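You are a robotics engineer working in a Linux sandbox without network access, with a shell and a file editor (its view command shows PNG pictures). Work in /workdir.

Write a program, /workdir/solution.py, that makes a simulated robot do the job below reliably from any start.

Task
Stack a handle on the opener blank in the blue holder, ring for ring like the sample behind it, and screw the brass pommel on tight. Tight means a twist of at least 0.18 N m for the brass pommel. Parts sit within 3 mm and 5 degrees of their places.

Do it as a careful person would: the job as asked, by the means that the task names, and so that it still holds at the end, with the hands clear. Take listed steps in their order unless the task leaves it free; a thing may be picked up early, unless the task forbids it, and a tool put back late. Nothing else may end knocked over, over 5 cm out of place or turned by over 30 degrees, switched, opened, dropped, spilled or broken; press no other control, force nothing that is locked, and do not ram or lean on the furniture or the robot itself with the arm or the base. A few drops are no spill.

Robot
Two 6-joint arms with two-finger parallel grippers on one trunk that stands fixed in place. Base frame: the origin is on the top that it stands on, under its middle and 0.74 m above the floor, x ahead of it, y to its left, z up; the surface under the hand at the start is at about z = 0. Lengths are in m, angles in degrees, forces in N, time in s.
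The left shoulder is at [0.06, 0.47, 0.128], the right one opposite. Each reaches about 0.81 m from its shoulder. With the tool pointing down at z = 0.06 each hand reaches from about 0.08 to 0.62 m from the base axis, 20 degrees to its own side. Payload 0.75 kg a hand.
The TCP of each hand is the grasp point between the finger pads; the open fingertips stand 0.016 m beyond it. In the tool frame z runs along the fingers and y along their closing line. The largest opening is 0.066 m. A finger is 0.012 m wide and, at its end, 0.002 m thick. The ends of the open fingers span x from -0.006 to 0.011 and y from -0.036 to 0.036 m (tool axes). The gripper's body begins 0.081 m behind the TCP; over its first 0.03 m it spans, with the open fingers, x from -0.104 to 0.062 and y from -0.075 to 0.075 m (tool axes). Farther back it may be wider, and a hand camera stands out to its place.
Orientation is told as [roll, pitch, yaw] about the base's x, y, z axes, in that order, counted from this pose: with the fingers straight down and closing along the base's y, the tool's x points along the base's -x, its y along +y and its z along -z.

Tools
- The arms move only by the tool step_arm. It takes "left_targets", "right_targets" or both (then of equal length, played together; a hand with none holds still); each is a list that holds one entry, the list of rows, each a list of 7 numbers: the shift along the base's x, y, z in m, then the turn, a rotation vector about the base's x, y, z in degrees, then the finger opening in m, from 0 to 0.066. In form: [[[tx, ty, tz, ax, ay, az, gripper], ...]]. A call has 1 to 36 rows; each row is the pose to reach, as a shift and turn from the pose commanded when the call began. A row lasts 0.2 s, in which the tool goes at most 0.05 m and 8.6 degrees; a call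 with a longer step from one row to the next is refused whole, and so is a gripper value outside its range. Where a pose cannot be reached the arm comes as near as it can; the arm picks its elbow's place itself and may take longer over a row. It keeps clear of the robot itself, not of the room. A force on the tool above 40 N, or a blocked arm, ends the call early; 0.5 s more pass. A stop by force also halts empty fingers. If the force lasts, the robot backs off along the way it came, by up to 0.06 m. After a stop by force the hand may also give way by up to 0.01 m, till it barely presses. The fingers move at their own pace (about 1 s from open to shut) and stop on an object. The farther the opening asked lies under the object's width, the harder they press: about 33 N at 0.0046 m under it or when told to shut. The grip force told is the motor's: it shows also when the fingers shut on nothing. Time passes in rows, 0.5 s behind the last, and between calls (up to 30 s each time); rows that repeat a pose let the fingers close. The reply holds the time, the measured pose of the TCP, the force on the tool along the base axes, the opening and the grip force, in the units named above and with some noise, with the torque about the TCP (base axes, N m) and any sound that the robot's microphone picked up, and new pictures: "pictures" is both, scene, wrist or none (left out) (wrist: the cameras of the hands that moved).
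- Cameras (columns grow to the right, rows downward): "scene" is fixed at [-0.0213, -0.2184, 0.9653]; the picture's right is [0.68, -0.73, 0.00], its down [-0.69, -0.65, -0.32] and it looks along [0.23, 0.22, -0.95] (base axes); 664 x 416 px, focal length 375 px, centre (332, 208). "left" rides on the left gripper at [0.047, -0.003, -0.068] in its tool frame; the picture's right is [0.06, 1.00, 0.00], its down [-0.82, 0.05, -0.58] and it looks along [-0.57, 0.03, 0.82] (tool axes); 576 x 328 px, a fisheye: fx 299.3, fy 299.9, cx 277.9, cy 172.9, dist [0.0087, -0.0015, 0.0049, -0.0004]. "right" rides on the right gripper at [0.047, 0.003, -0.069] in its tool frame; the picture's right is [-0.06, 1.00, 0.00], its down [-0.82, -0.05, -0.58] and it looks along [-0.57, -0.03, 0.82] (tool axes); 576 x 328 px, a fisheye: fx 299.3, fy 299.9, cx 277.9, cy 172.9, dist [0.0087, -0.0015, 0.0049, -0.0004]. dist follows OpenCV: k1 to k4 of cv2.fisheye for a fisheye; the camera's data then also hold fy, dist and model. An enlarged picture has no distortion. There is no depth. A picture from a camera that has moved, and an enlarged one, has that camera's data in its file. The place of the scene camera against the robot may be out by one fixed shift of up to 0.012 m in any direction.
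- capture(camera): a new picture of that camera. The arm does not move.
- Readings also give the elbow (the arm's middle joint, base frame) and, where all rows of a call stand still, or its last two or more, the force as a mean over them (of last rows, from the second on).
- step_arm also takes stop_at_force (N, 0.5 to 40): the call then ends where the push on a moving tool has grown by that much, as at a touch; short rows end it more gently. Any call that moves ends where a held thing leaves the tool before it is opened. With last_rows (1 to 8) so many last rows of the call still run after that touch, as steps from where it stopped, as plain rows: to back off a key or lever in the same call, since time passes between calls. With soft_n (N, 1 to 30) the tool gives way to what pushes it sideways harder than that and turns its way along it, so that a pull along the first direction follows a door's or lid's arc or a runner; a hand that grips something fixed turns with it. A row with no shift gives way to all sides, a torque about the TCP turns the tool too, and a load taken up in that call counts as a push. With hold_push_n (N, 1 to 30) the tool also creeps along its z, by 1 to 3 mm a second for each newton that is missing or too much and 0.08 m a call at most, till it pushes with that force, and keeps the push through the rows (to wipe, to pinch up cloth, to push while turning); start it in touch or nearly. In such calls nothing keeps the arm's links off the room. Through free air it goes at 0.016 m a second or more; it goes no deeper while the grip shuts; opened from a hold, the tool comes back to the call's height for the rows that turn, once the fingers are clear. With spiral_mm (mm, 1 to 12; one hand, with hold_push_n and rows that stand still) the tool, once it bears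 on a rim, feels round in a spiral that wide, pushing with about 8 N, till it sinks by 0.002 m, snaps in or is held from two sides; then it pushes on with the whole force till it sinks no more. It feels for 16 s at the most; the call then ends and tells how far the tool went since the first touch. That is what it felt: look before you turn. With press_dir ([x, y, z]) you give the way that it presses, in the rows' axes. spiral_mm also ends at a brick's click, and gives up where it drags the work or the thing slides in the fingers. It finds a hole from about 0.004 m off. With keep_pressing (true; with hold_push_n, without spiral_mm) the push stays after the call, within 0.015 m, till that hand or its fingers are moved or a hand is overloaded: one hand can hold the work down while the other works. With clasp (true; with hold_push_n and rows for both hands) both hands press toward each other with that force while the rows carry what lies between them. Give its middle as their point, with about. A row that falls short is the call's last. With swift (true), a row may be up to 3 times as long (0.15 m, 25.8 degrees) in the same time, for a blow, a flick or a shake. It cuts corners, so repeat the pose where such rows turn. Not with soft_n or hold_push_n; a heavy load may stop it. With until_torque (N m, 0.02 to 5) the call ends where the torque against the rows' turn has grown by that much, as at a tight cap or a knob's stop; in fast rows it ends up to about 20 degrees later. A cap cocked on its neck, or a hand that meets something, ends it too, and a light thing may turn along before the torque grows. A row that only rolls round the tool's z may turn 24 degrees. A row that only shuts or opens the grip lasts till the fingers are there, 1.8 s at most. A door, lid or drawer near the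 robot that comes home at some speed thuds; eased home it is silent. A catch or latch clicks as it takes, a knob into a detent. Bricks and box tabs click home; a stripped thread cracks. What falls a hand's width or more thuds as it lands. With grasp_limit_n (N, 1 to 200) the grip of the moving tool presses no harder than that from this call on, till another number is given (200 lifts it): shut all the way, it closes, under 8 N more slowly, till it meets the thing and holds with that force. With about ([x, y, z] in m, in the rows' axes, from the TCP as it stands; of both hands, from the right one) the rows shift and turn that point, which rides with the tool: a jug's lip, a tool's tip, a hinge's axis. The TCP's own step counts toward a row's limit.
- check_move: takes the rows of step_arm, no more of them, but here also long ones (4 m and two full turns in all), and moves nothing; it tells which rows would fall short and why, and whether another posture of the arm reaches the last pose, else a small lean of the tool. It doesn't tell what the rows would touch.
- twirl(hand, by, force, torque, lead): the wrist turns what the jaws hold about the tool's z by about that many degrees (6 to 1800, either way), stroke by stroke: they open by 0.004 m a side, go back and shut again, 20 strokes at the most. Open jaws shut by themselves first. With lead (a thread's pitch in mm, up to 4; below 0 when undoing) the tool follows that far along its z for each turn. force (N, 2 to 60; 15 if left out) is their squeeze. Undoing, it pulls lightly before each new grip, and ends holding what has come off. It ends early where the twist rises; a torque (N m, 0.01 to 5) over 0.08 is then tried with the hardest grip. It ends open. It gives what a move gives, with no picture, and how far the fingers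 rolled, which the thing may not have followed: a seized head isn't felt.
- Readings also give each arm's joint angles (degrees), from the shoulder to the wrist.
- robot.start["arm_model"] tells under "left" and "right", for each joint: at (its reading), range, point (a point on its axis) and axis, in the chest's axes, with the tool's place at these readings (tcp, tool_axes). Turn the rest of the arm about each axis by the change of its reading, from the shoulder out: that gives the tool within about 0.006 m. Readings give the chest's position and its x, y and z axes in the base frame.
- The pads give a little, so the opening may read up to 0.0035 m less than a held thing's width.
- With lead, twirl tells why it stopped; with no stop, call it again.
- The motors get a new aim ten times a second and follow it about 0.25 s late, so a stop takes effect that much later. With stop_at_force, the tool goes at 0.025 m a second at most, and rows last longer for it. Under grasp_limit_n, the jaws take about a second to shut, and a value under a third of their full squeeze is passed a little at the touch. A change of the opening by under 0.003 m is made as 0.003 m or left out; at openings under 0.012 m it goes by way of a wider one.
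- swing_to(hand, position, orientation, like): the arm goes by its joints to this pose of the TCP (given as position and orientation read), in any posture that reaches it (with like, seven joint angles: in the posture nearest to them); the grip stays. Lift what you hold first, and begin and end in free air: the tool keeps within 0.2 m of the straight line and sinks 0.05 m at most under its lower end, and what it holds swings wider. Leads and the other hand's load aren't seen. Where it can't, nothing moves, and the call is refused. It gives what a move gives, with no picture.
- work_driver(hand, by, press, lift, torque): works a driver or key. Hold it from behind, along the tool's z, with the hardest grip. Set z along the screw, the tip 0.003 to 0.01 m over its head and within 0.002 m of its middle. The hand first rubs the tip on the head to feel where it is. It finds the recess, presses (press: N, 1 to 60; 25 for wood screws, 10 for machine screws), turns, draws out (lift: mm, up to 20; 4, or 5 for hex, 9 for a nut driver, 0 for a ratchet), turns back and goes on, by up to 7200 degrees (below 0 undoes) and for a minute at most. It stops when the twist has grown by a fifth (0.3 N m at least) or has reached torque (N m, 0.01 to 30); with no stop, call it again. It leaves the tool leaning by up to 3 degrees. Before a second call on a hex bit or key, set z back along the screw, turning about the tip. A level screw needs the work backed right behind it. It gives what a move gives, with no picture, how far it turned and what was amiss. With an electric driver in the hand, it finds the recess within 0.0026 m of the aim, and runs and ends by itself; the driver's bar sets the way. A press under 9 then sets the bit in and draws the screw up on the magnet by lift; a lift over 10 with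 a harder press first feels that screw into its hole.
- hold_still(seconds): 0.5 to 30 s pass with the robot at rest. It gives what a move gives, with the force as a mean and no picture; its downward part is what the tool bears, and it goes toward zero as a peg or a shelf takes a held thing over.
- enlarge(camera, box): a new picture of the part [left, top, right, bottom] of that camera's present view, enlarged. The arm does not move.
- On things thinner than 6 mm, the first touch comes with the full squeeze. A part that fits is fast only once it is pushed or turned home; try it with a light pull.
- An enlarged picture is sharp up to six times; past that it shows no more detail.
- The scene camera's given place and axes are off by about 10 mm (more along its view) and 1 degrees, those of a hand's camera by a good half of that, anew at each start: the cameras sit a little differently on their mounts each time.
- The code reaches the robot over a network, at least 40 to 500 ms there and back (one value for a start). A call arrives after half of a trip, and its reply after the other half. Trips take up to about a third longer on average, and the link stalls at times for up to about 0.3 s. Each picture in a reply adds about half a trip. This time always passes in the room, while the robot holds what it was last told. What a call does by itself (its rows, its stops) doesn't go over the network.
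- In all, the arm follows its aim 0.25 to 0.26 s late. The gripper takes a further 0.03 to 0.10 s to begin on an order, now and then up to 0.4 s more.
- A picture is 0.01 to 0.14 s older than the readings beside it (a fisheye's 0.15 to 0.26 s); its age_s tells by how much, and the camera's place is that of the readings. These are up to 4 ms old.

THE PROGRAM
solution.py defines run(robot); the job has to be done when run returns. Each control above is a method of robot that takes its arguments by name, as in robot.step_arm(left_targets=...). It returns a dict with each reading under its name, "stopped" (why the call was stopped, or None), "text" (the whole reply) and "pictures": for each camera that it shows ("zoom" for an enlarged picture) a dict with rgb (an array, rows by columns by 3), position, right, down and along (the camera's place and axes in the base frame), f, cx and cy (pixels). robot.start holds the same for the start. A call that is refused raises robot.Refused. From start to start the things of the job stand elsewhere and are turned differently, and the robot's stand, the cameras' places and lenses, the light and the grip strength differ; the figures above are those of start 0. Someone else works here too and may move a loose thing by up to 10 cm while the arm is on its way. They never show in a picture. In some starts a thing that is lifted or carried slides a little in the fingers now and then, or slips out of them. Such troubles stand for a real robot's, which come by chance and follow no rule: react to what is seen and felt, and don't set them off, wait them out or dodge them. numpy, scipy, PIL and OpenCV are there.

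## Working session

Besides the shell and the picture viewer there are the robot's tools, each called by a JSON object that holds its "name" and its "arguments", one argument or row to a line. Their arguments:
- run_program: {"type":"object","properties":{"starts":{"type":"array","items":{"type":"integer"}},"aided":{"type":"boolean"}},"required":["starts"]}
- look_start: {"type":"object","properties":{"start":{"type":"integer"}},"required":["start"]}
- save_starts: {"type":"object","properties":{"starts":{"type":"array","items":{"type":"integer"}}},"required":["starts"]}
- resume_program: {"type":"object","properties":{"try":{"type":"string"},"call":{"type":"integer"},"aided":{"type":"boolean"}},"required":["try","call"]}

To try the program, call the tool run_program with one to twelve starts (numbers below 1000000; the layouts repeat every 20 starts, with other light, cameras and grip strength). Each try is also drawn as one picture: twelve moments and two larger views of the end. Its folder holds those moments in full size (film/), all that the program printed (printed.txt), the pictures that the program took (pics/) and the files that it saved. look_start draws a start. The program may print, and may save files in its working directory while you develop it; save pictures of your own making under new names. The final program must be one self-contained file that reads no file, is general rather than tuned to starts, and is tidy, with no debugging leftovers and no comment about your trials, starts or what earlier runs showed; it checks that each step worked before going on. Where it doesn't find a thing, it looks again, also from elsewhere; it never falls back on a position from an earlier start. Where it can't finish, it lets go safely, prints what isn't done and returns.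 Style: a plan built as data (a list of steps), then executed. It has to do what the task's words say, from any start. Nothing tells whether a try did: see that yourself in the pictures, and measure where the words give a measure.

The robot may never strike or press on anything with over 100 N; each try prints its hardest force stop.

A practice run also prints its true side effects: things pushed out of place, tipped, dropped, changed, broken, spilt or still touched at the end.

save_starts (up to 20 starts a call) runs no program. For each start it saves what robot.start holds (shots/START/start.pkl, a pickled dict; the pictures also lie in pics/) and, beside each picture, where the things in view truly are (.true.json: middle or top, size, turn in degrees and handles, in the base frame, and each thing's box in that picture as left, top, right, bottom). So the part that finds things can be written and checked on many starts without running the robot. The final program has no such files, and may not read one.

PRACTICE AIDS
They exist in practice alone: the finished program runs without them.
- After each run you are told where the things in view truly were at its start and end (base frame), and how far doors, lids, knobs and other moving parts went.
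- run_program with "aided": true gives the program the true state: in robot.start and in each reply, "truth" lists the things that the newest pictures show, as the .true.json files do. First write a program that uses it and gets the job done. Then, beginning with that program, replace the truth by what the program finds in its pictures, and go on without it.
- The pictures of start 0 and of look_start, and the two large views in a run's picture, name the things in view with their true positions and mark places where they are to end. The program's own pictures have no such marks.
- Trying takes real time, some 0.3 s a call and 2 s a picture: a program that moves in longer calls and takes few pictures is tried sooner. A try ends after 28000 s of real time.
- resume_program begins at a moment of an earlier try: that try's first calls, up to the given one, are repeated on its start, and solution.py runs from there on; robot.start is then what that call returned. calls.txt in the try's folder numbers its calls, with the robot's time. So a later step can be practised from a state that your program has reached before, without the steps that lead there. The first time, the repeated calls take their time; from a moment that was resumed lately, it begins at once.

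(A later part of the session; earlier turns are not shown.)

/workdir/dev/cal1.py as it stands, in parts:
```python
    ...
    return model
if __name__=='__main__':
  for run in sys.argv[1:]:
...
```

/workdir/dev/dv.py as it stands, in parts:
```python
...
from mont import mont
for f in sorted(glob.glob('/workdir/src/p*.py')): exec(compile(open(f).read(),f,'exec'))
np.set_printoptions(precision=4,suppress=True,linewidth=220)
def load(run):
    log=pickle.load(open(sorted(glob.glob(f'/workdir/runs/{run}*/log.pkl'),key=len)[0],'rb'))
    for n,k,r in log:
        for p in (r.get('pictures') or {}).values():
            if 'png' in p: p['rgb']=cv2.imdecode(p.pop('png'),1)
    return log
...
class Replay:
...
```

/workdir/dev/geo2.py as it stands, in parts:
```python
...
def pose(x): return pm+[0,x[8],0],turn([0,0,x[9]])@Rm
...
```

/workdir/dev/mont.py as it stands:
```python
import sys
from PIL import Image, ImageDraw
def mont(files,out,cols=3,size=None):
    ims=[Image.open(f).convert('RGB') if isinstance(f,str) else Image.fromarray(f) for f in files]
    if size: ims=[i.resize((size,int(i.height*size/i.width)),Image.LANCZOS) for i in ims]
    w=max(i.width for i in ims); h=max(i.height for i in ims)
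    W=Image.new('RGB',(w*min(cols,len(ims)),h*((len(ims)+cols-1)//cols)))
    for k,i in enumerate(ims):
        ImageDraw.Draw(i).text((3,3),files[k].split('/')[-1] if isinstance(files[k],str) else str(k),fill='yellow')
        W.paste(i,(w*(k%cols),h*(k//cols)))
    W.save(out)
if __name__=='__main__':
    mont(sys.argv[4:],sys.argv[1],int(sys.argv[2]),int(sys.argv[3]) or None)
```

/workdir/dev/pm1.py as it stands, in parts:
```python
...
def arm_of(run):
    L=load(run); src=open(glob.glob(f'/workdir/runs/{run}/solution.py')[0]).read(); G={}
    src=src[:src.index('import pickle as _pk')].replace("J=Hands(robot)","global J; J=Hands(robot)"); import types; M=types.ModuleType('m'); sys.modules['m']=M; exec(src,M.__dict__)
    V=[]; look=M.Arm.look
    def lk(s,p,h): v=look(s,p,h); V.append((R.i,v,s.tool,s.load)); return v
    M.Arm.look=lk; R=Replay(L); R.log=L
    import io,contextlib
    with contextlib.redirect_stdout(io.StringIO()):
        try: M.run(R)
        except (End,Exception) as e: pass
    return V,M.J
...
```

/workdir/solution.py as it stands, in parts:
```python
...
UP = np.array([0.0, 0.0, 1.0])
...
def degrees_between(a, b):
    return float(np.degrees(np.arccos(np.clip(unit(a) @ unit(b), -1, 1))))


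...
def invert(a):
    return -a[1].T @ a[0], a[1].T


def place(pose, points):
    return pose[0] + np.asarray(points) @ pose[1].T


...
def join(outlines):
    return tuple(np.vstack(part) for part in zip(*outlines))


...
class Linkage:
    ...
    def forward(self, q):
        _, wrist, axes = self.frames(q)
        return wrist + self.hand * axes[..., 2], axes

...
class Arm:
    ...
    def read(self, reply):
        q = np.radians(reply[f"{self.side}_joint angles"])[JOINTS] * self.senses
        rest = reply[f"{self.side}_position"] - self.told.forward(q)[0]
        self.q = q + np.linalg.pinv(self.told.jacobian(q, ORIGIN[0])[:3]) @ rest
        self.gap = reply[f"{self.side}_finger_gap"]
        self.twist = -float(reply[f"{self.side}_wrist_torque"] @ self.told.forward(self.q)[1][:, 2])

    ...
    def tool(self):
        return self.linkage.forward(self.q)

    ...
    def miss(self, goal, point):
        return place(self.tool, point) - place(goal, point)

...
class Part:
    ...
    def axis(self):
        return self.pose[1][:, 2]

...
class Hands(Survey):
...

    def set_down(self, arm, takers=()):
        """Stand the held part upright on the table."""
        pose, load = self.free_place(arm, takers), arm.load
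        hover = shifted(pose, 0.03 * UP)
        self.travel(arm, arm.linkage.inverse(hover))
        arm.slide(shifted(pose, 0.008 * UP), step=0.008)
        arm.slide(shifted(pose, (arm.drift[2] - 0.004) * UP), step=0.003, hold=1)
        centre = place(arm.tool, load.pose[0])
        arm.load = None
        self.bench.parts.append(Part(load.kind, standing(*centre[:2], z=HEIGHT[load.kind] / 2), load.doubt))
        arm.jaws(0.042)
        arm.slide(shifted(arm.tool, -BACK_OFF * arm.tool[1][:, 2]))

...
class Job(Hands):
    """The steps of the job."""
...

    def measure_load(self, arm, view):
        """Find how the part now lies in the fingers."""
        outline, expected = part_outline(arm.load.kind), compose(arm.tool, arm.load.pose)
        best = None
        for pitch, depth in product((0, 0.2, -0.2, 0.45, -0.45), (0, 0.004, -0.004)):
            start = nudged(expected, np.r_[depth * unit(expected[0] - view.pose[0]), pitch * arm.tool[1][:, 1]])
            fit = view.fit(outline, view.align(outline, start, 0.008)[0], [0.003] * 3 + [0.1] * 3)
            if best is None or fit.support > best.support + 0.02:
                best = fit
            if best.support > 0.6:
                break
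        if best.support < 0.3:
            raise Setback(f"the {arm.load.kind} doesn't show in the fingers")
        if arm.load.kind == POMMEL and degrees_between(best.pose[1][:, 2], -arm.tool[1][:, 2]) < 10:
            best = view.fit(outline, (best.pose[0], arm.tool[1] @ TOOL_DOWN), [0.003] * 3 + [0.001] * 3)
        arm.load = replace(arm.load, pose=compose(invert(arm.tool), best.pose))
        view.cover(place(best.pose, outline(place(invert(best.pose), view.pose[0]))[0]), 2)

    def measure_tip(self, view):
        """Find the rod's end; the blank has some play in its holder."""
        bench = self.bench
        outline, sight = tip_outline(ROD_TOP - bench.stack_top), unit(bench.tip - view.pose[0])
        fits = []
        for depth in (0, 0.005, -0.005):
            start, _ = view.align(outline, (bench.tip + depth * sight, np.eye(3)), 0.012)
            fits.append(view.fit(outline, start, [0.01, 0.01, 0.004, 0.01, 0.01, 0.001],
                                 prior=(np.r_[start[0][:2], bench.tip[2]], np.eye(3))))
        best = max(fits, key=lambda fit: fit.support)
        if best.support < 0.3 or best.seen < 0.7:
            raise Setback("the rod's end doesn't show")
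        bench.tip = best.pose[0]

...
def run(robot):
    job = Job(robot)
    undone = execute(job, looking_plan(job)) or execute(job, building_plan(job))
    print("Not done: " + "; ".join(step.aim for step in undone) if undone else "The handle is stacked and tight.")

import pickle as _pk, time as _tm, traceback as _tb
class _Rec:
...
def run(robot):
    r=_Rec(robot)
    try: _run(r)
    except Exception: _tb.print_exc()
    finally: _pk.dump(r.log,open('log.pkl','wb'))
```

```bash
cd /workdir; cat > dev/tr.py <<'E'
"""tr.py RUN from to : replay the run's own solution with a trace"""
from dv import *
import types,io,contextlib
def module(run,own=True):
    d=sorted(glob.glob(f'/workdir/runs/{run}*/log.pkl'),key=len)[0][:-8]
    src=open(d+'/solution.py').read() if own else ''.join(open(f).read() for f in sorted(glob.glob('/workdir/src/p*.py')))
    if 'import pickle as _pk' in src: src=src[:src.index('import pickle as _pk')]
    src=src.replace("    job = Job(robot)","    global job; job = Job(robot)")
    M=types.ModuleType('m'); sys.modules['m']=M; exec(compile(src,d+'/solution.py','exec'),M.__dict__); return M
def mm(v): return np.round(np.array(v)*1000,1)
def wrap(o,n,after=None,before=None):
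    f=getattr(o,n)
    def g(*a,**k):
        s=before and before(*a,**k)
        r=f(*a,**k)
        if after: after(r,s,*a,**k)
        return r
    setattr(o,n,g)
def trace(run,a=0,b=9999,own=True,level=2,hook=None):
    M=module(run,own); L=load(run); R=Replay(L[:b+1])
    def P(*x,**k):
        if R.i>=a: print(f'[{R.i} t{next(L[j][2]["t"] for j in range(min(R.i,len(L)-1),-1,-1) if "t" in L[j][2]):.0f}]',*x)
    M.print=lambda *x:P('!!',*x); M.P=P; M.R=R
    if level>1: wrap(M.Arm,'play',lambda r,s,arm,path,*x,**k:P(' play',arm.side[0],len(path),'err',mm(arm.tool[0]-arm.linkage.forward(path[-1])[0]),'dq',np.degrees(arm.q-path[-1]).round(2),'move',np.degrees(path[-1]-s).round(2),'lead',np.degrees(arm.lead).round(2)),lambda arm,*x,**k:arm.q)
    wrap(M.Arm,'settle',lambda r,s,arm,goal,pt,*x:P('settle',r,mm(arm.miss(goal,pt))))
    wrap(M.Job,'inspect',lambda r,s,J,arm,p:P('inspect',arm.side[0],r.kind,mm(r.pose[0]),'tilt %.0f'%degrees_between(r.axis,UP),'drift',mm(arm.drift)))
    wrap(M.Job,'pick',None,lambda J,g,t:P('PICK',g.arm.side[0],g.part.kind,mm(g.part.pose[0]),'cost %.2f'%g.cost,'tilt %.0f'%degrees_between(-g.pose[1][:,2],UP),'mid',mm(place(invert(g.pose),g.part.pose[0])),'tilts',t))
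    wrap(M.Job,'measure_load',lambda r,s,J,arm,v:P('load',mm(arm.load.pose[0]),arm.load.axis.round(2),'was',mm(s.pose[0]),s.axis.round(2)),lambda J,arm,v:arm.load)
    wrap(M.Job,'measure_tip',lambda r,s,J,*x:P('tip',mm(J.bench.tip)))
    wrap(M.Job,'set_down',None,lambda J,arm,*x:P('SET DOWN',arm.side))
    wrap(M.Job,'search',None,lambda J,*x,**k:P('SEARCH',x,k))
    if hook: hook(M,P)
    try: M.run(R)
    except End as e: print('End',e)
    return M,L
if __name__=='__main__':
    A=sys.argv[2:]; trace(sys.argv[1],int(A[0]) if A else 0,int(A[1]) if A[1:] else 9999,level=int(A[2]) if A[2:] else 2)
E
python3 dev/tr.py 016_start3 22 125 | cut -c1-200
```

```text
[22 t43] PICK l brass ferrule [206.7 127.5  22.5] cost 0.50 tilt 26 mid [4. 0. 8.] tilts [26, 32, 38, 45, 54, 63]
[23 t46]  play r 8 err [-1.5  1.4  0.7] dq [ 0.19 -0.78  0.48  0.2  -0.56 -0.2 ] move [-32.56  -8.66 -11.6    7.12  48.41  -8.2 ] lead [-0.38  0.01 -0.96 -0.06  0.77  0.06]
[24 t50]  play l 14 err [ 0.8  1.  -1.1] dq [ 0.07  0.13  0.01  0.45  0.11 -0.53] move [-68.19  21.94  33.54   2.71 -82.81  -0.07] lead [-0.19  0.85  0.48  0.14 -0.21  0.14]
[25 t50] inspect l brass ferrule [206.7 127.5  22.5] tilt 0 drift [8.2 4.7 2.3]
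[26 t52]  play l 4 err [ 0.4 -0.7  1.3] dq [ 0.03 -0.14 -0.03 -0.08 -0.11 -0.37] move [ 1.82  6.19 -0.95 -2.93 -5.47  4.57] lead [-0.04  1.   -0.45 -0.06 -0.1   0.51]
[27 t53]  play l 1 err [-0.8  0.4 -0.7] dq [-0.01  0.01  0.2  -0.46 -0.22  0.43] move [-0.03  0.    0.25  0.07 -0.25  0.37] lead [-0.16  0.86  0.48  0.14 -0.21  0.14]
[27 t53] settle True [-0.9  0.4 -0.4]
[28 t54]  play l 1 err [ 0.  -1.6  1. ] dq [ 0.03  0.03 -0.26 -0.72  0.11  0.77] move [ 0.02  0.44 -0.29  0.41  0.15 -0.37] lead [-0.11  0.86 -0.48  0.14  0.21 -0.14]
[30 t57]  play l 4 err [-1.1  0.1  0.2] dq [-0.09 -0.17  0.22 -0.28 -0.2   0.41] move [ 0.   -4.29 -2.18  0.47  6.46 -0.51] lead [-0.02 -0.7  -0.7   0.42  0.41 -0.55]
[30 t57] !! stack ring 1 (brass ferrule): the brass ferrule can't be brought to the rod as it is held
[30 t57] SET DOWN left
[31 t59]  play l 7 err [-0.9  1.2 -0.7] dq [ 0.16 -0.16  0.4  -0.65 -0.28  0.97] move [20.96  5.54 -2.29  1.76 -3.11 -2.97] lead [ 0.19  0.89  0.48  0.14 -0.21 -0.14]
[32 t60]  play l 3 err [-0.4 -0.2 -0.3] dq [-0.18  0.02  0.09  0.75 -0.15 -0.93] move [-0.16  3.36  0.92  0.65 -4.25 -0.97] lead [-0.01  0.87  0.39 -0.61 -0.06  0.79]
[33 t62]  play l 4 err [ 1.9 -2.5  7.6] dq [ 0.06 -0.98 -0.19 -0.96  0.04  1.17] move [ 0.18  1.49  0.39 -0.75 -1.83  0.93] lead [ 0.13  1.87  0.67  0.82 -0.25 -1.03]
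[35 t66]  play l 3 err [-1.8 -3.5 -0.1] dq [-0.18  0.25 -0.34 -1.95  0.24  1.55] move [-0.02 -7.09  1.44 -0.16  5.65  0.15] lead [ 0.22 -1.11  0.82  1.82 -0.03 -1.44]
[35 t66] PICK l brass ferrule [342.  197.3   5.5] cost 1.55 tilt 26 mid [ 4.  0. 16.] tilts [26, 32, 38, 45, 54, 63]
[36 t67]  play l 3 err [-1.1 -0.7 -1. ] dq [-0.01  0.16 -0.04 -0.86  0.11  0.47] move [ 0.01 -0.55  0.23  1.36  1.38 -1.37] lead [ 0.19 -0.87  0.48  0.14  0.21 -0.14]
[37 t67] inspect l brass ferrule [342.  197.3   5.5] tilt 0 drift [-0.3  0.   3. ]
[38 t70]  play l 4 err [ 1.5 -1.9  1.5] dq [ 0.1   0.08 -0.46 -0.91  0.2   0.96] move [-0.03  6.07 -1.42  0.92 -4.88 -0.56] lead [-0.01  0.8  -0.02  1.05 -0.41 -1.1 ]
[39 t70]  play l 1 err [-0.3 -3.1  1.1] dq [-0.16  0.04 -0.23 -1.21 -0.16  1.35] move [-0.1   0.    0.31  0.9   0.04 -0.95] lead [-0.19  0.76  0.48  0.14 -0.05 -0.14]
[40 t71]  play l 1 err [-0.2  0.4 -0.7] dq [-0.    0.08 -0.    0.1   0.1  -0.34] move [ 0.16  0.    0.15  1.21  0.28 -1.36] lead [ 0.19  0.68  0.48  0.14  0.21 -0.14]
[40 t71] settle True [-0.2  0.4 -1. ]
[41 t72]  play l 1 err [ 0.4  0.5 -0. ] dq [ 0.09  0.   -0.02 -0.02  0.04  0.37] move [-0.    0.    0.5  -0.09 -1.15  0.33] lead [ 0.09  0.68  0.48 -0.08 -0.21  0.14]
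[43 t75]  play l 4 err [-0.4 -1.1  0.4] dq [ 0.27  0.02 -0.11 -2.06  0.06  2.24] move [-0.   -4.31 -1.91 -0.24  6.23  0.26] lead [-0.17 -0.9  -0.37  1.92  0.15 -2.1 ]
[43 t75] !! stack ring 1 (brass ferrule): the brass ferrule can't be brought to the rod as it is held
[43 t75] SET DOWN left
[44 t76]  play l 3 err [-1.4 -1.3 -0.3] dq [-0.06  0.04  0.   -1.06  0.02  0.97] move [-0.27 -0.1   0.97  1.35 -0.84 -1.67] lead [-0.19 -0.88  0.48  0.14 -0.21 -0.14]
[45 t77]  play l 3 err [-0.7  0.9  0.1] dq [-0.02 -0.13  0.08  0.25  0.25 -0.03] move [ 0.06  3.14  1.43  1.06 -4.63 -0.97] lead [ 0.06  1.01  0.4  -0.11 -0.46 -0.11]
[46 t79]  play l 4 err [ 1.  -0.2  3.4] dq [-0.   -0.5  -0.05  0.54  0.15 -0.33] move [ 0.02  1.52  0.41 -0.25 -2.12  0.03] lead [ 0.13  1.38  0.53 -0.68 -0.36  0.29]
[48 t81]  play l 3 err [-1.5 -2.7  3.5] dq [-0.31 -0.39 -0.35 -0.77  0.65  0.99] move [-0.05 -7.14  1.28 -0.33  5.86  0.31] lead [ 0.24 -0.47  0.83  0.63 -0.44 -0.85]
[48 t81] PICK l brass ferrule [341.1 199.7   5.5] cost 1.55 tilt 26 mid [ 4. -0. 16.] tilts [26, 32, 38, 45, 54, 63]
[49 t83]  play l 3 err [-0.5 -2.8  4.1] dq [-0.29 -0.43 -0.32 -0.37  0.32  0.57] move [-0.    0.66 -0.27 -0.45  0.2   0.13] lead [ 0.19  0.86 -0.48 -0.14  0.21 -0.14]
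[50 t83] inspect l brass ferrule [341.1 199.7   5.5] tilt 0 drift [-0.1 -0.3  2.9]
[51 t85]  play l 4 err [-0.4 -0.5 -0.3] dq [-0.11  0.06 -0.01  0.07 -0.05  0.28] move [ 0.24  6.76 -1.18  0.43 -5.15 -0.68] lead [ 0.3   0.83 -0.47  0.07 -0.16 -0.42]
[51 t85] settle True [-0.4 -0.5 -0.3]
[52 t86]  play l 1 err [-1.2 -0.6 -0.2] dq [-0.09 -0.01  0.04 -0.63  0.04  0.38] move [ 0.11  0.25  0.12 -0.07 -0.37 -0.28] lead [ 0.19  0.88  0.48  0.14 -0.21 -0.14]
[54 t89]  play l 4 err [ 0.5 -0.   0.2] dq [-0.03  0.02 -0.05  0.37 -0.03 -0.44] move [ 0.   -4.35 -1.91  0.34  6.26 -0.36] lead [ 0.22 -0.9  -0.43 -0.23  0.24  0.3 ]
[55 t93]  play l 14 err [ 1.8 -2.4 -6.9] dq [-0.3   1.54 -1.65  1.15  0.68 -1.43] move [-23.61  39.55 -98.73   0.65  59.23  -0.67] lead [-0.19  1.16 -0.48  0.14 -0.21 -0.14]
[56 t93] load [ 1.6 -0.1 15.9] [-0.44 -0.01 -0.9 ] was [ 2.7  0.  15.5] [-0.44 -0.   -0.9 ]
[56 t93] tip [296.  -94.8 197.9]
[57 t94]  play l 3 err [ 0.2  3.5 -3.3] dq [ 0.15 -0.98  2.29 -0.01 -0.92  0.15] move [ 0.7  -5.5  10.8  -1.51 -5.8   1.55] lead [ 0.19 -1.16  0.48 -0.14 -0.21  0.14]
[58 t95]  play l 1 err [-2.8  0.2  4.2] dq [-0.21 -0.47  0.1  -0.09  0.09 -0.25] move [-0.15  0.98 -2.29  0.01  0.92 -0.15] lead [-0.19  1.16 -0.48 -0.03  0.21 -0.14]
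[58 t95] settle False [-2.8  0.1  4.2]
[58 t95] !! stack ring 1 (brass ferrule): the brass ferrule doesn't come to rest over the rod
[59 t97]  play l 3 err [ 2.6 -0.3 -1. ] dq [ 0.25  0.49 -0.69 -0.11  0.2   0.48] move [ 0.21  2.51 -6.91  0.1   4.68  0.22] lead [ 0.19  1.16 -0.48  0.14  0.21  0.14]
[60 t97] load [ 1.9 -0.1 15.5] [-0.56 -0.01 -0.83] was [ 1.6 -0.1 15.9] [-0.44 -0.01 -0.9 ]
[60 t97] tip [295.8 -94.5 198.1]
[61 t99]  play l 5 err [-2.9 -1.2 -2.4] dq [-0.23  0.18  0.03 -0.26  0.06 -0.05] move [ -3.67  -9.92  21.13  10.96 -17.58 -20.45] lead [-0.19 -1.13  0.48  0.14 -0.21 -0.14]
[62 t99] load [ 1.9 -0.1 15.5] [-0.56 -0.01 -0.83] was [ 1.9 -0.1 15.5] [-0.56 -0.01 -0.83]
[62 t99] tip [295.6 -93.9 197.6]
[63 t101]  play l 2 err [2.1 1.1 0.5] dq [ 0.16 -0.02 -0.05  0.22  0.11  0.06] move [ 0.23 -0.69  2.96  0.48 -2.51 -0.46] lead [ 0.19 -1.13  0.48  0.14 -0.21 -0.14]
[64 t102]  play l 1 err [-1.3 -0.4  0. ] dq [-0.11 -0.01 -0.01 -0.07  0.03 -0.34] move [-0.16  0.    0.09 -0.22 -0.15 -0.06] lead [-0.19 -1.13  0.48 -0.14 -0.21 -0.14]
[65 t102]  play l 1 err [0.1 0.4 0. ] dq [ 0.05 -0.04  0.05 -0.09  0.03 -0.04] move [ 0.11  0.    0.02  0.07 -0.04  0.34] lead [ 0.19 -1.08  0.43  0.14 -0.21  0.14]
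[65 t102] settle True [ 0.1  0.4 -0. ]
[66 t104]  play l 3 err [0.5 0.4 0.8] dq [-0.02  0.11 -0.36  0.23  0.44 -0.13] move [-0.05 -0.12  2.04  0.28 -1.89 -0.37] lead [ 0.02 -1.24  0.84 -0.09 -0.65 -0.01]
[67 t106]  play l 10 err [0.2 0.3 1.8] dq [-0.09 -0.02 -0.36  0.4   0.63  0.18] move [ -0.15   3.12  15.17   2.91 -18.01  -4.98] lead [-0.1   1.15  0.84 -0.26 -0.84 -0.32]
[70 t109]  play l 2 err [ 0.7 -0.4  3.2] dq [ 0.02 -0.04 -0.57 -0.06  0.63  0.68] move [-1.37 -7.22  9.78  1.75 -2.12 -2.88] lead [-0.21 -1.05  1.05  0.2  -0.84 -0.82]
[70 t109] PICK l black spacer [260.4 149.4  19.5] cost 0.50 tilt 26 mid [ 4. -0. 11.] tilts [26, 32, 38, 45, 54, 63]
[71 t111]  play l 8 err [ 1.4 -1.6  6.9] dq [ 0.07 -0.82 -0.47 -0.05  0.57  0.57] move [ 14.15 -28.64  51.25 -16.14 -17.29  28.13] lead [ 0.19 -0.85  0.48 -0.14 -0.21  0.14]
[72 t111] inspect l black spacer [260.4 149.4  19.5] tilt 0 drift [7.7 5.2 1.8]
[73 t114]  play l 5 err [-0.  -0.3  0.2] dq [-0.02  0.04 -0.15 -0.06  0.23 -0.01] move [ 1.75  7.29 -0.63 -2.33 -5.92  3.31] lead [ 0.01  0.83 -0.33 -0.08 -0.44  0.15]
[73 t114] settle True [-0.1 -0.3  0.2]
[74 t114]  play l 1 err [-0.7  0.6 -0.2] dq [-0.04 -0.12  0.23 -0.02 -0.14 -0.07] move [ 0.02  0.27  0.27  0.01 -0.65  0.07] lead [ 0.12  0.87  0.48 -0.03 -0.21  0.14]
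[76 t117]  play l 4 err [ 0.9 -1.7  1.1] dq [ 0.02  0.1  -0.3  -0.21 -0.03  0.47] move [-0.   -4.31 -2.12  0.62  6.43 -0.67] lead [ 0.1  -0.97 -0.18  0.35  0.24 -0.61]
[77 t121]  play l 14 err [ 1.4 -2.1 -6.1] dq [-0.02  1.08 -0.88  0.24  0.21  0.09] move [-13.57  41.38 -97.59   9.77  57.54 -20.59] lead [-0.02  1.16 -0.48  0.14 -0.21 -0.14]
[78 t121] load [ 0.9 -0.2 10.3] [-0.44 -0.   -0.9 ] was [ 1.9  0.  10.8] [-0.44 -0.   -0.9 ]
[78 t121] tip [295.3 -94.5 198.4]
[79 t122]  play l 2 err [-0.2  1.3 -2.7] dq [ 0.02  0.15  0.07  0.02  0.44 -0.04] move [ 0.03 -3.19  7.52 -0.34 -4.87 -0.66] lead [ 0.09 -1.16  0.48 -0.06 -0.21 -0.14]
[80 t123]  play l 1 err [-0.  -0.2  1. ] dq [ 0.05 -0.28  0.38 -0.17 -0.44 -0.24] move [-0.02 -0.15 -0.07 -0.02 -0.44  0.04] lead [-0.02 -1.16 -0.48  0.05 -0.21  0.14]
[80 t123] settle True [-0.  -0.3  1. ]
[81 t125]  play l 3 err [-1.4  0.2 -3.5] dq [-0.18 -0.31  1.21  0.25 -0.73 -0.61] move [-0.05 -0.49  2.85  0.24 -2.   -0.09] lead [-0.01 -0.85 -0.73 -0.11  0.52  0.51]
[82 t127]  play l 8 err [-0.1  1.8 -3.1] dq [ 0.01  0.02  0.45  0.17  0.02 -0.53] move [  0.06   0.17  16.33   0.85 -16.47  -2.17] lead [ 0.18  1.15  0.03 -0.03 -0.23  0.39]
[85 t129]  play l 2 err [-1.8  1.2 -1. ] dq [-0.13 -0.2   0.47  0.01 -0.04 -0.28] move [-1.23 -8.02 11.53  0.97 -3.27 -2.12] lead [-0.06 -0.93  0.01  0.13 -0.17  0.14]
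[85 t129] PICK l red spacer [174.3  51.8  19.5] cost 0.50 tilt 26 mid [ 4.  0. 11.] tilts [26, 32, 38, 45, 54, 63]
[86 t132]  play l 8 err [-1.2  1.8  3.2] dq [-0.1  -0.76  0.31  0.04  0.3  -0.23] move [ -3.4  -23.51  48.86  -9.94 -27.53  23.43] lead [-0.19 -0.92  0.48 -0.14 -0.21  0.14]
[87 t132] inspect l red spacer [174.3  51.8  19.5] tilt 0 drift [9.3 5.4 2.8]
[88 t134]  play l 5 err [ 0.3 -1.5 -0.6] dq [-0.03  0.29 -0.3   0.07 -0.02 -0.26] move [ 1.84  6.03 -1.39 -1.97 -4.48  3.56] lead [ 0.07  0.64 -0.18 -0.21 -0.19  0.4 ]
[89 t135]  play l 1 err [ 0.8 -1.   0.8] dq [ 0.08 -0.03 -0.04 -0.14 -0.26 -0.05] move [ 0.04 -0.   -0.27 -0.06  0.95  0.25] lead [ 0.19  0.67 -0.48 -0.14  0.21  0.14]
[89 t135] settle True [ 0.8 -1.2  0.3]
[90 t136]  play l 1 err [-0.2  1.2 -1.6] dq [ 0.02  0.05  0.31 -0.01 -0.3   0.31] move [-0.09  0.    0.7   0.1  -1.    0.09] lead [-0.18  0.62  0.48  0.14 -0.21  0.14]
[92 t138]  play l 4 err [-0.7 -1.7  1.2] dq [-0.06  0.08 -0.38 -0.4   0.26  0.44] move [ 0.   -3.69 -1.94  0.31  5.63 -0.34] lead [-0.12 -1.01 -0.1   0.54 -0.05 -0.58]
[93 t142]  play l 14 err [ 0.5 -0.3 -6.1] dq [ 0.12  0.17  0.75 -0.25 -0.44 -0.08] move [  3.17  33.21 -86.83   9.35  54.76 -20.12] lead [ 0.19  1.16 -0.48  0.14 -0.21 -0.14]
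[94 t142] load [ 0.9 -0.2  9.8] [-0.44  0.   -0.9 ] was [ 2.1 -0.  10. ] [-0.44  0.   -0.9 ]
[94 t142] tip [295.7 -94.3 198.2]
[95 t144]  play l 2 err [-1.9 -0.6 -1.7] dq [-0.1   0.5  -0.74 -0.3   0.74  0.31] move [-0.19 -2.61  6.65  0.67 -4.53 -0.71] lead [-0.19 -1.16  0.48  0.14 -0.21 -0.14]
[96 t145]  play l 1 err [ 1.1  0.2 -1.1] dq [ 0.16  0.42 -0.65 -0.18  0.52  0.31] move [ 0.1  -0.5   0.74  0.3  -0.74 -0.31] lead [ 0.19 -1.16  0.48  0.14 -0.21 -0.14]
[97 t146]  play l 1 err [-1.1 -0.8  1.5] dq [-0.19 -0.06 -0.09  0.21 -0.08 -0.39] move [-0.16 -0.42  0.65  0.18 -0.52 -0.31] lead [-0.19 -1.16  0.48  0.14 -0.21 -0.14]
[98 t147]  play l 1 err [ 0.5  0.1 -0. ] dq [-0.01 -0.35  0.73  0.2  -0.65 -0.18] move [ 0.19  0.    0.22 -0.21 -0.02  0.38] lead [ 0.19 -1.16  0.48 -0.14 -0.21  0.14]
[98 t147] settle True [ 0.6  0.1 -0. ]
[99 t148]  play l 3 err [0.8 2.3 5.4] dq [ 0.19 -0.56  0.01 -0.15  0.33  0.16] move [ 0.01 -0.35  2.37 -0.12 -1.69 -0.16] lead [ 0.   -0.6   0.47  0.01 -0.54 -0.3 ]
[100 t149]  play l 2 err [-1.6  1.   2.5] dq [-0.05 -0.68  0.78 -0.19 -0.3   0.19] move [-0.19  2.8  -8.38 -0.02  5.74  0.71] lead [-0.14  1.84 -1.26  0.15  0.51 -0.05]
[100 t149] !! stack ring 3 (red spacer): the red spacer caught on the rod's end
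[101 t152]  play l 6 err [ 1.4 -0.1 -1.7] dq [ 0.1   0.35 -0.35  0.08  0.17  0.15] move [  5.19   0.59  -0.75 -15.18   0.21  33.75] lead [ 0.19  1.16 -0.48 -0.14  0.21  0.14]
[102 t152] load [ 0.9 -0.2  9.8] [-0.43  0.   -0.9 ] was [ 0.9 -0.2  9.8] [-0.44  0.   -0.9 ]
[102 t152] tip [296.2 -94.5 197.8]
[103 t153]  play l 2 err [-1.1  0.2  3.2] dq [-0.02  0.05 -0.69 -0.21  0.62  0.02] move [-0.08 -1.45  4.97 -0.09 -3.44  0.28] lead [-0.1  -1.16  0.48 -0.14 -0.21  0.14]
[104 t154]  play l 1 err [-0.8  0.5 -0.8] dq [-0.04 -0.17  0.42 -0.02 -0.1   0.13] move [ 0.02  0.    0.59  0.21 -0.54 -0.03] lead [ 0.01 -1.16  0.48  0.14 -0.21 -0.06]
[105 t155]  play l 1 err [ 1.2 -0.7  3.9] dq [-0.05 -0.05 -0.53  0.38 -0.07 -0.19] move [ 0.04  0.   -0.09  0.02 -0.18 -0.11] lead [ 0.19 -1.12  0.16  0.14 -0.21 -0.14]
[105 t155] settle False [ 1.4 -0.8  3.9]
[105 t155] !! stack ring 3 (red spacer): the red spacer doesn't come to rest over the rod
[105 t155] SET DOWN left
[106 t159]  play l 14 err [0.2 1.1 4.7] dq [-0.01 -1.01  0.49  0.83 -0.36 -1.01] move [ 20.67 -35.14  91.38   7.78 -56.59 -17.89] lead [ 0.19  0.88  0.48  0.14 -0.21 -0.14]
[107 t160]  play l 4 err [ 0.8 -0.7  1.8] dq [ 0.15 -0.18 -0.14 -0.96  0.09  0.99] move [ 0.01  4.3   0.8  -0.65 -4.22  0.81] lead [ 0.04  1.06  0.62  0.82 -0.3  -0.85]
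[108 t162]  play l 4 err [ 2.  -2.4 10.6] dq [ 0.01 -1.49 -0.28 -0.46  0.59  0.8 ] move [-0.15  1.64  0.58  1.07 -1.99 -1.1 ] lead [-0.2   2.37  0.76  0.6  -0.8  -0.94]
[110 t164]  play l 3 err [-6.4 -7.5  0.8] dq [-1.15 -0.02 -0.19 -1.77  0.24  1.29] move [-0.04 -7.16  1.39 -0.23  5.77  0.21] lead [ 0.96 -0.84  0.67  1.63 -0.03 -1.15]
[110 t164] PICK l red spacer [342.1 197.5   2.5] cost 2.71 tilt 26 mid [ 7.  0. 15.] tilts [26, 32, 38, 45, 54, 63]
[111 t166]  play l 3 err [-3.9 -6.6  0.8] dq [-0.77  0.07 -0.11 -1.75 -0.38  1.47] move [ 0.3   1.18 -1.18  0.96  0.98 -1.37] lead [ 0.19  0.87 -0.48  0.14  0.21 -0.14]
[112 t166] inspect l red spacer [342.1 197.5   2.5] tilt 0 drift [0.8 0.1 2.9]
[113 t169]  play l 4 err [-0.7 -0.  -0.3] dq [-0.06 -0.02  0.08 -0.09 -0.01 -0.2 ] move [ 0.89  6.26 -1.57  1.58 -4.27 -1.2 ] lead [ 0.24  0.91 -0.56  0.18 -0.2   0.1 ]
[113 t169] settle True [-0.8 -0.1 -0.3]
[114 t170]  play l 1 err [0.4 0.5 0.3] dq [-0.05  0.01 -0.18  0.92  0.41 -1.21] move [ 0.06  0.33  0.02  0.09 -0.4   0.21] lead [ 0.19  0.89 -0.19  0.14 -0.21  0.14]
[116 t173]  play l 4 err [1.  0.4 1.1] dq [-0.14 -0.1  -0.14  1.33  0.18 -1.43] move [ 0.   -4.28 -1.86  0.16  6.13 -0.17] lead [ 0.33 -0.8  -0.34 -1.19  0.03  1.29]
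[116 t173] !! stack ring 3 (red spacer): the red spacer can't be brought to the rod as it is held
[116 t173] SET DOWN left
[117 t174]  play l 3 err [-0.6  1.3  0.5] dq [-0.08 -0.22  0.07  0.74  0.39 -0.73] move [ 0.01 -0.11  1.14 -0.83 -0.98  1.03] lead [ 0.19 -0.89  0.48 -0.14 -0.21  0.14]
[118 t175]  play l 3 err [-1.1 -1.  -1.3] dq [-0.03  0.18  0.1  -1.15 -0.27  1.27] move [ 0.08  3.38  1.32 -0.74 -4.93  0.73] lead [ 0.22  0.71  0.38  1.01  0.06 -1.13]
[119 t177]  play l 3 err [ 0.9 -2.7  3.6] dq [ 0.02 -0.38 -0.06 -1.46 -0.44  1.37] move [ 0.03  1.21  0.38  1.15 -1.61 -1.27] lead [ 0.17  1.27  0.54  1.6   0.23 -1.51]
[121 t179]  play l 3 err [ 5.3  3.6 -0.4] dq [ 1.01  0.17 -0.01 -0.26 -0.43  0.94] move [ 0.06 -7.08  1.37  0.37  5.71 -0.34] lead [-0.82 -1.04  0.49  0.4   0.64 -1.08]
[121 t179] PICK l red spacer [341.  197.    2.5] cost 2.71 tilt 26 mid [ 7.  0. 15.] tilts [26, 32, 38, 45, 54, 63]
[122 t182]  play l 3 err [4.8 1.3 1.2] dq [ 0.66  0.14 -0.34 -0.05 -0.17  0.57] move [-0.36  0.43 -0.48  1.66  1.07 -1.77] lead [-0.19  0.87 -0.48  0.14  0.21 -0.14]
[123 t182] inspect l red spacer [341.  197.    2.5] tilt 0 drift [ 1.6 -1.2  2.9]
[124 t184]  play l 4 err [-1.1  1.3 -0.9] dq [-0.08 -0.06  0.27  0.71 -0.01 -0.64] move [-0.62  6.43 -1.66 -0.01 -4.4  -0.46] lead [-0.11  0.95 -0.75 -0.62 -0.2   0.51]
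[125 t185]  play l 1 err [ 0.9  0.8 -0.4] dq [ 0.24  0.06  0.05 -0.38 -0.19  0.46] move [ 0.08  0.   -0.16 -0.71 -0.16  0.64] lead [ 0.19  0.83 -0.48 -0.14 -0.21  0.14]
[125 t185] settle True [ 0.9  0.8 -0.2]
End 126 step_arm
```

```bash
cd /workdir; wc -l src/*.py; ls dev runs; cat dev/build.sh
```

```text
   15 src/p0_head.py
  123 src/p1_geometry.py
  152 src/p2_view.py
   59 src/p3_kin.py
  159 src/p4_things.py
   48 src/p5_find.py
  256 src/p6_arm.py
  291 src/p7_bench.py
  241 src/p8_survey.py
  264 src/p9_hands.py
  253 src/pa_build.py
 1861 total
dev:
base0.py
build.sh
c1.py
cal1.py
cal2.py
core1.py
core2.py
ds.py
ds1.py
ds2.py
ds3.py
ds4.py
ds5.py
dv.py
f1.py
f2.py
f3.py
fr1.py
fr2.py
g3.py
g4.py
g5.py
g6.py
geo1.py
geo2.py
hyb.py
k1.py
k2.py
kin.py
lg.py
m1.py
mont.py
none.py
pm1.py
pm2.py
pm3.py
q1.py
r1.py
r2.py
r3.py
r4.py
r5.py
r6.py
rec.py
ss1.py
ss2.py
ss3.py
ss4.py
ss5.py
t1.py
t2.py
t3.py
t4.py
t5.py
tr.py
vb.py
vis1.py
vis2.py
w1.py

runs:
002_start1
003_start0
004_start0
005_start0
005_start3
006_start0
007_start0
007_start1
008_start1
008_start10
008_start11
008_start12
008_start14
008_start16
008_start17
008_start2
008_start3
008_start6
008_start7
008_start8
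009_start0
009_start7
010_start7
011_start2
011_start3
012_start3
013_start3
014_start3
015_start3
016_start1
016_start3
#!/bin/bash
# build.sh [extra files...] -> solution.py
cd /workdir; cat src/p*.py "$@" > solution.py; python3 -m py_compile solution.py && wc -l solution.py
```

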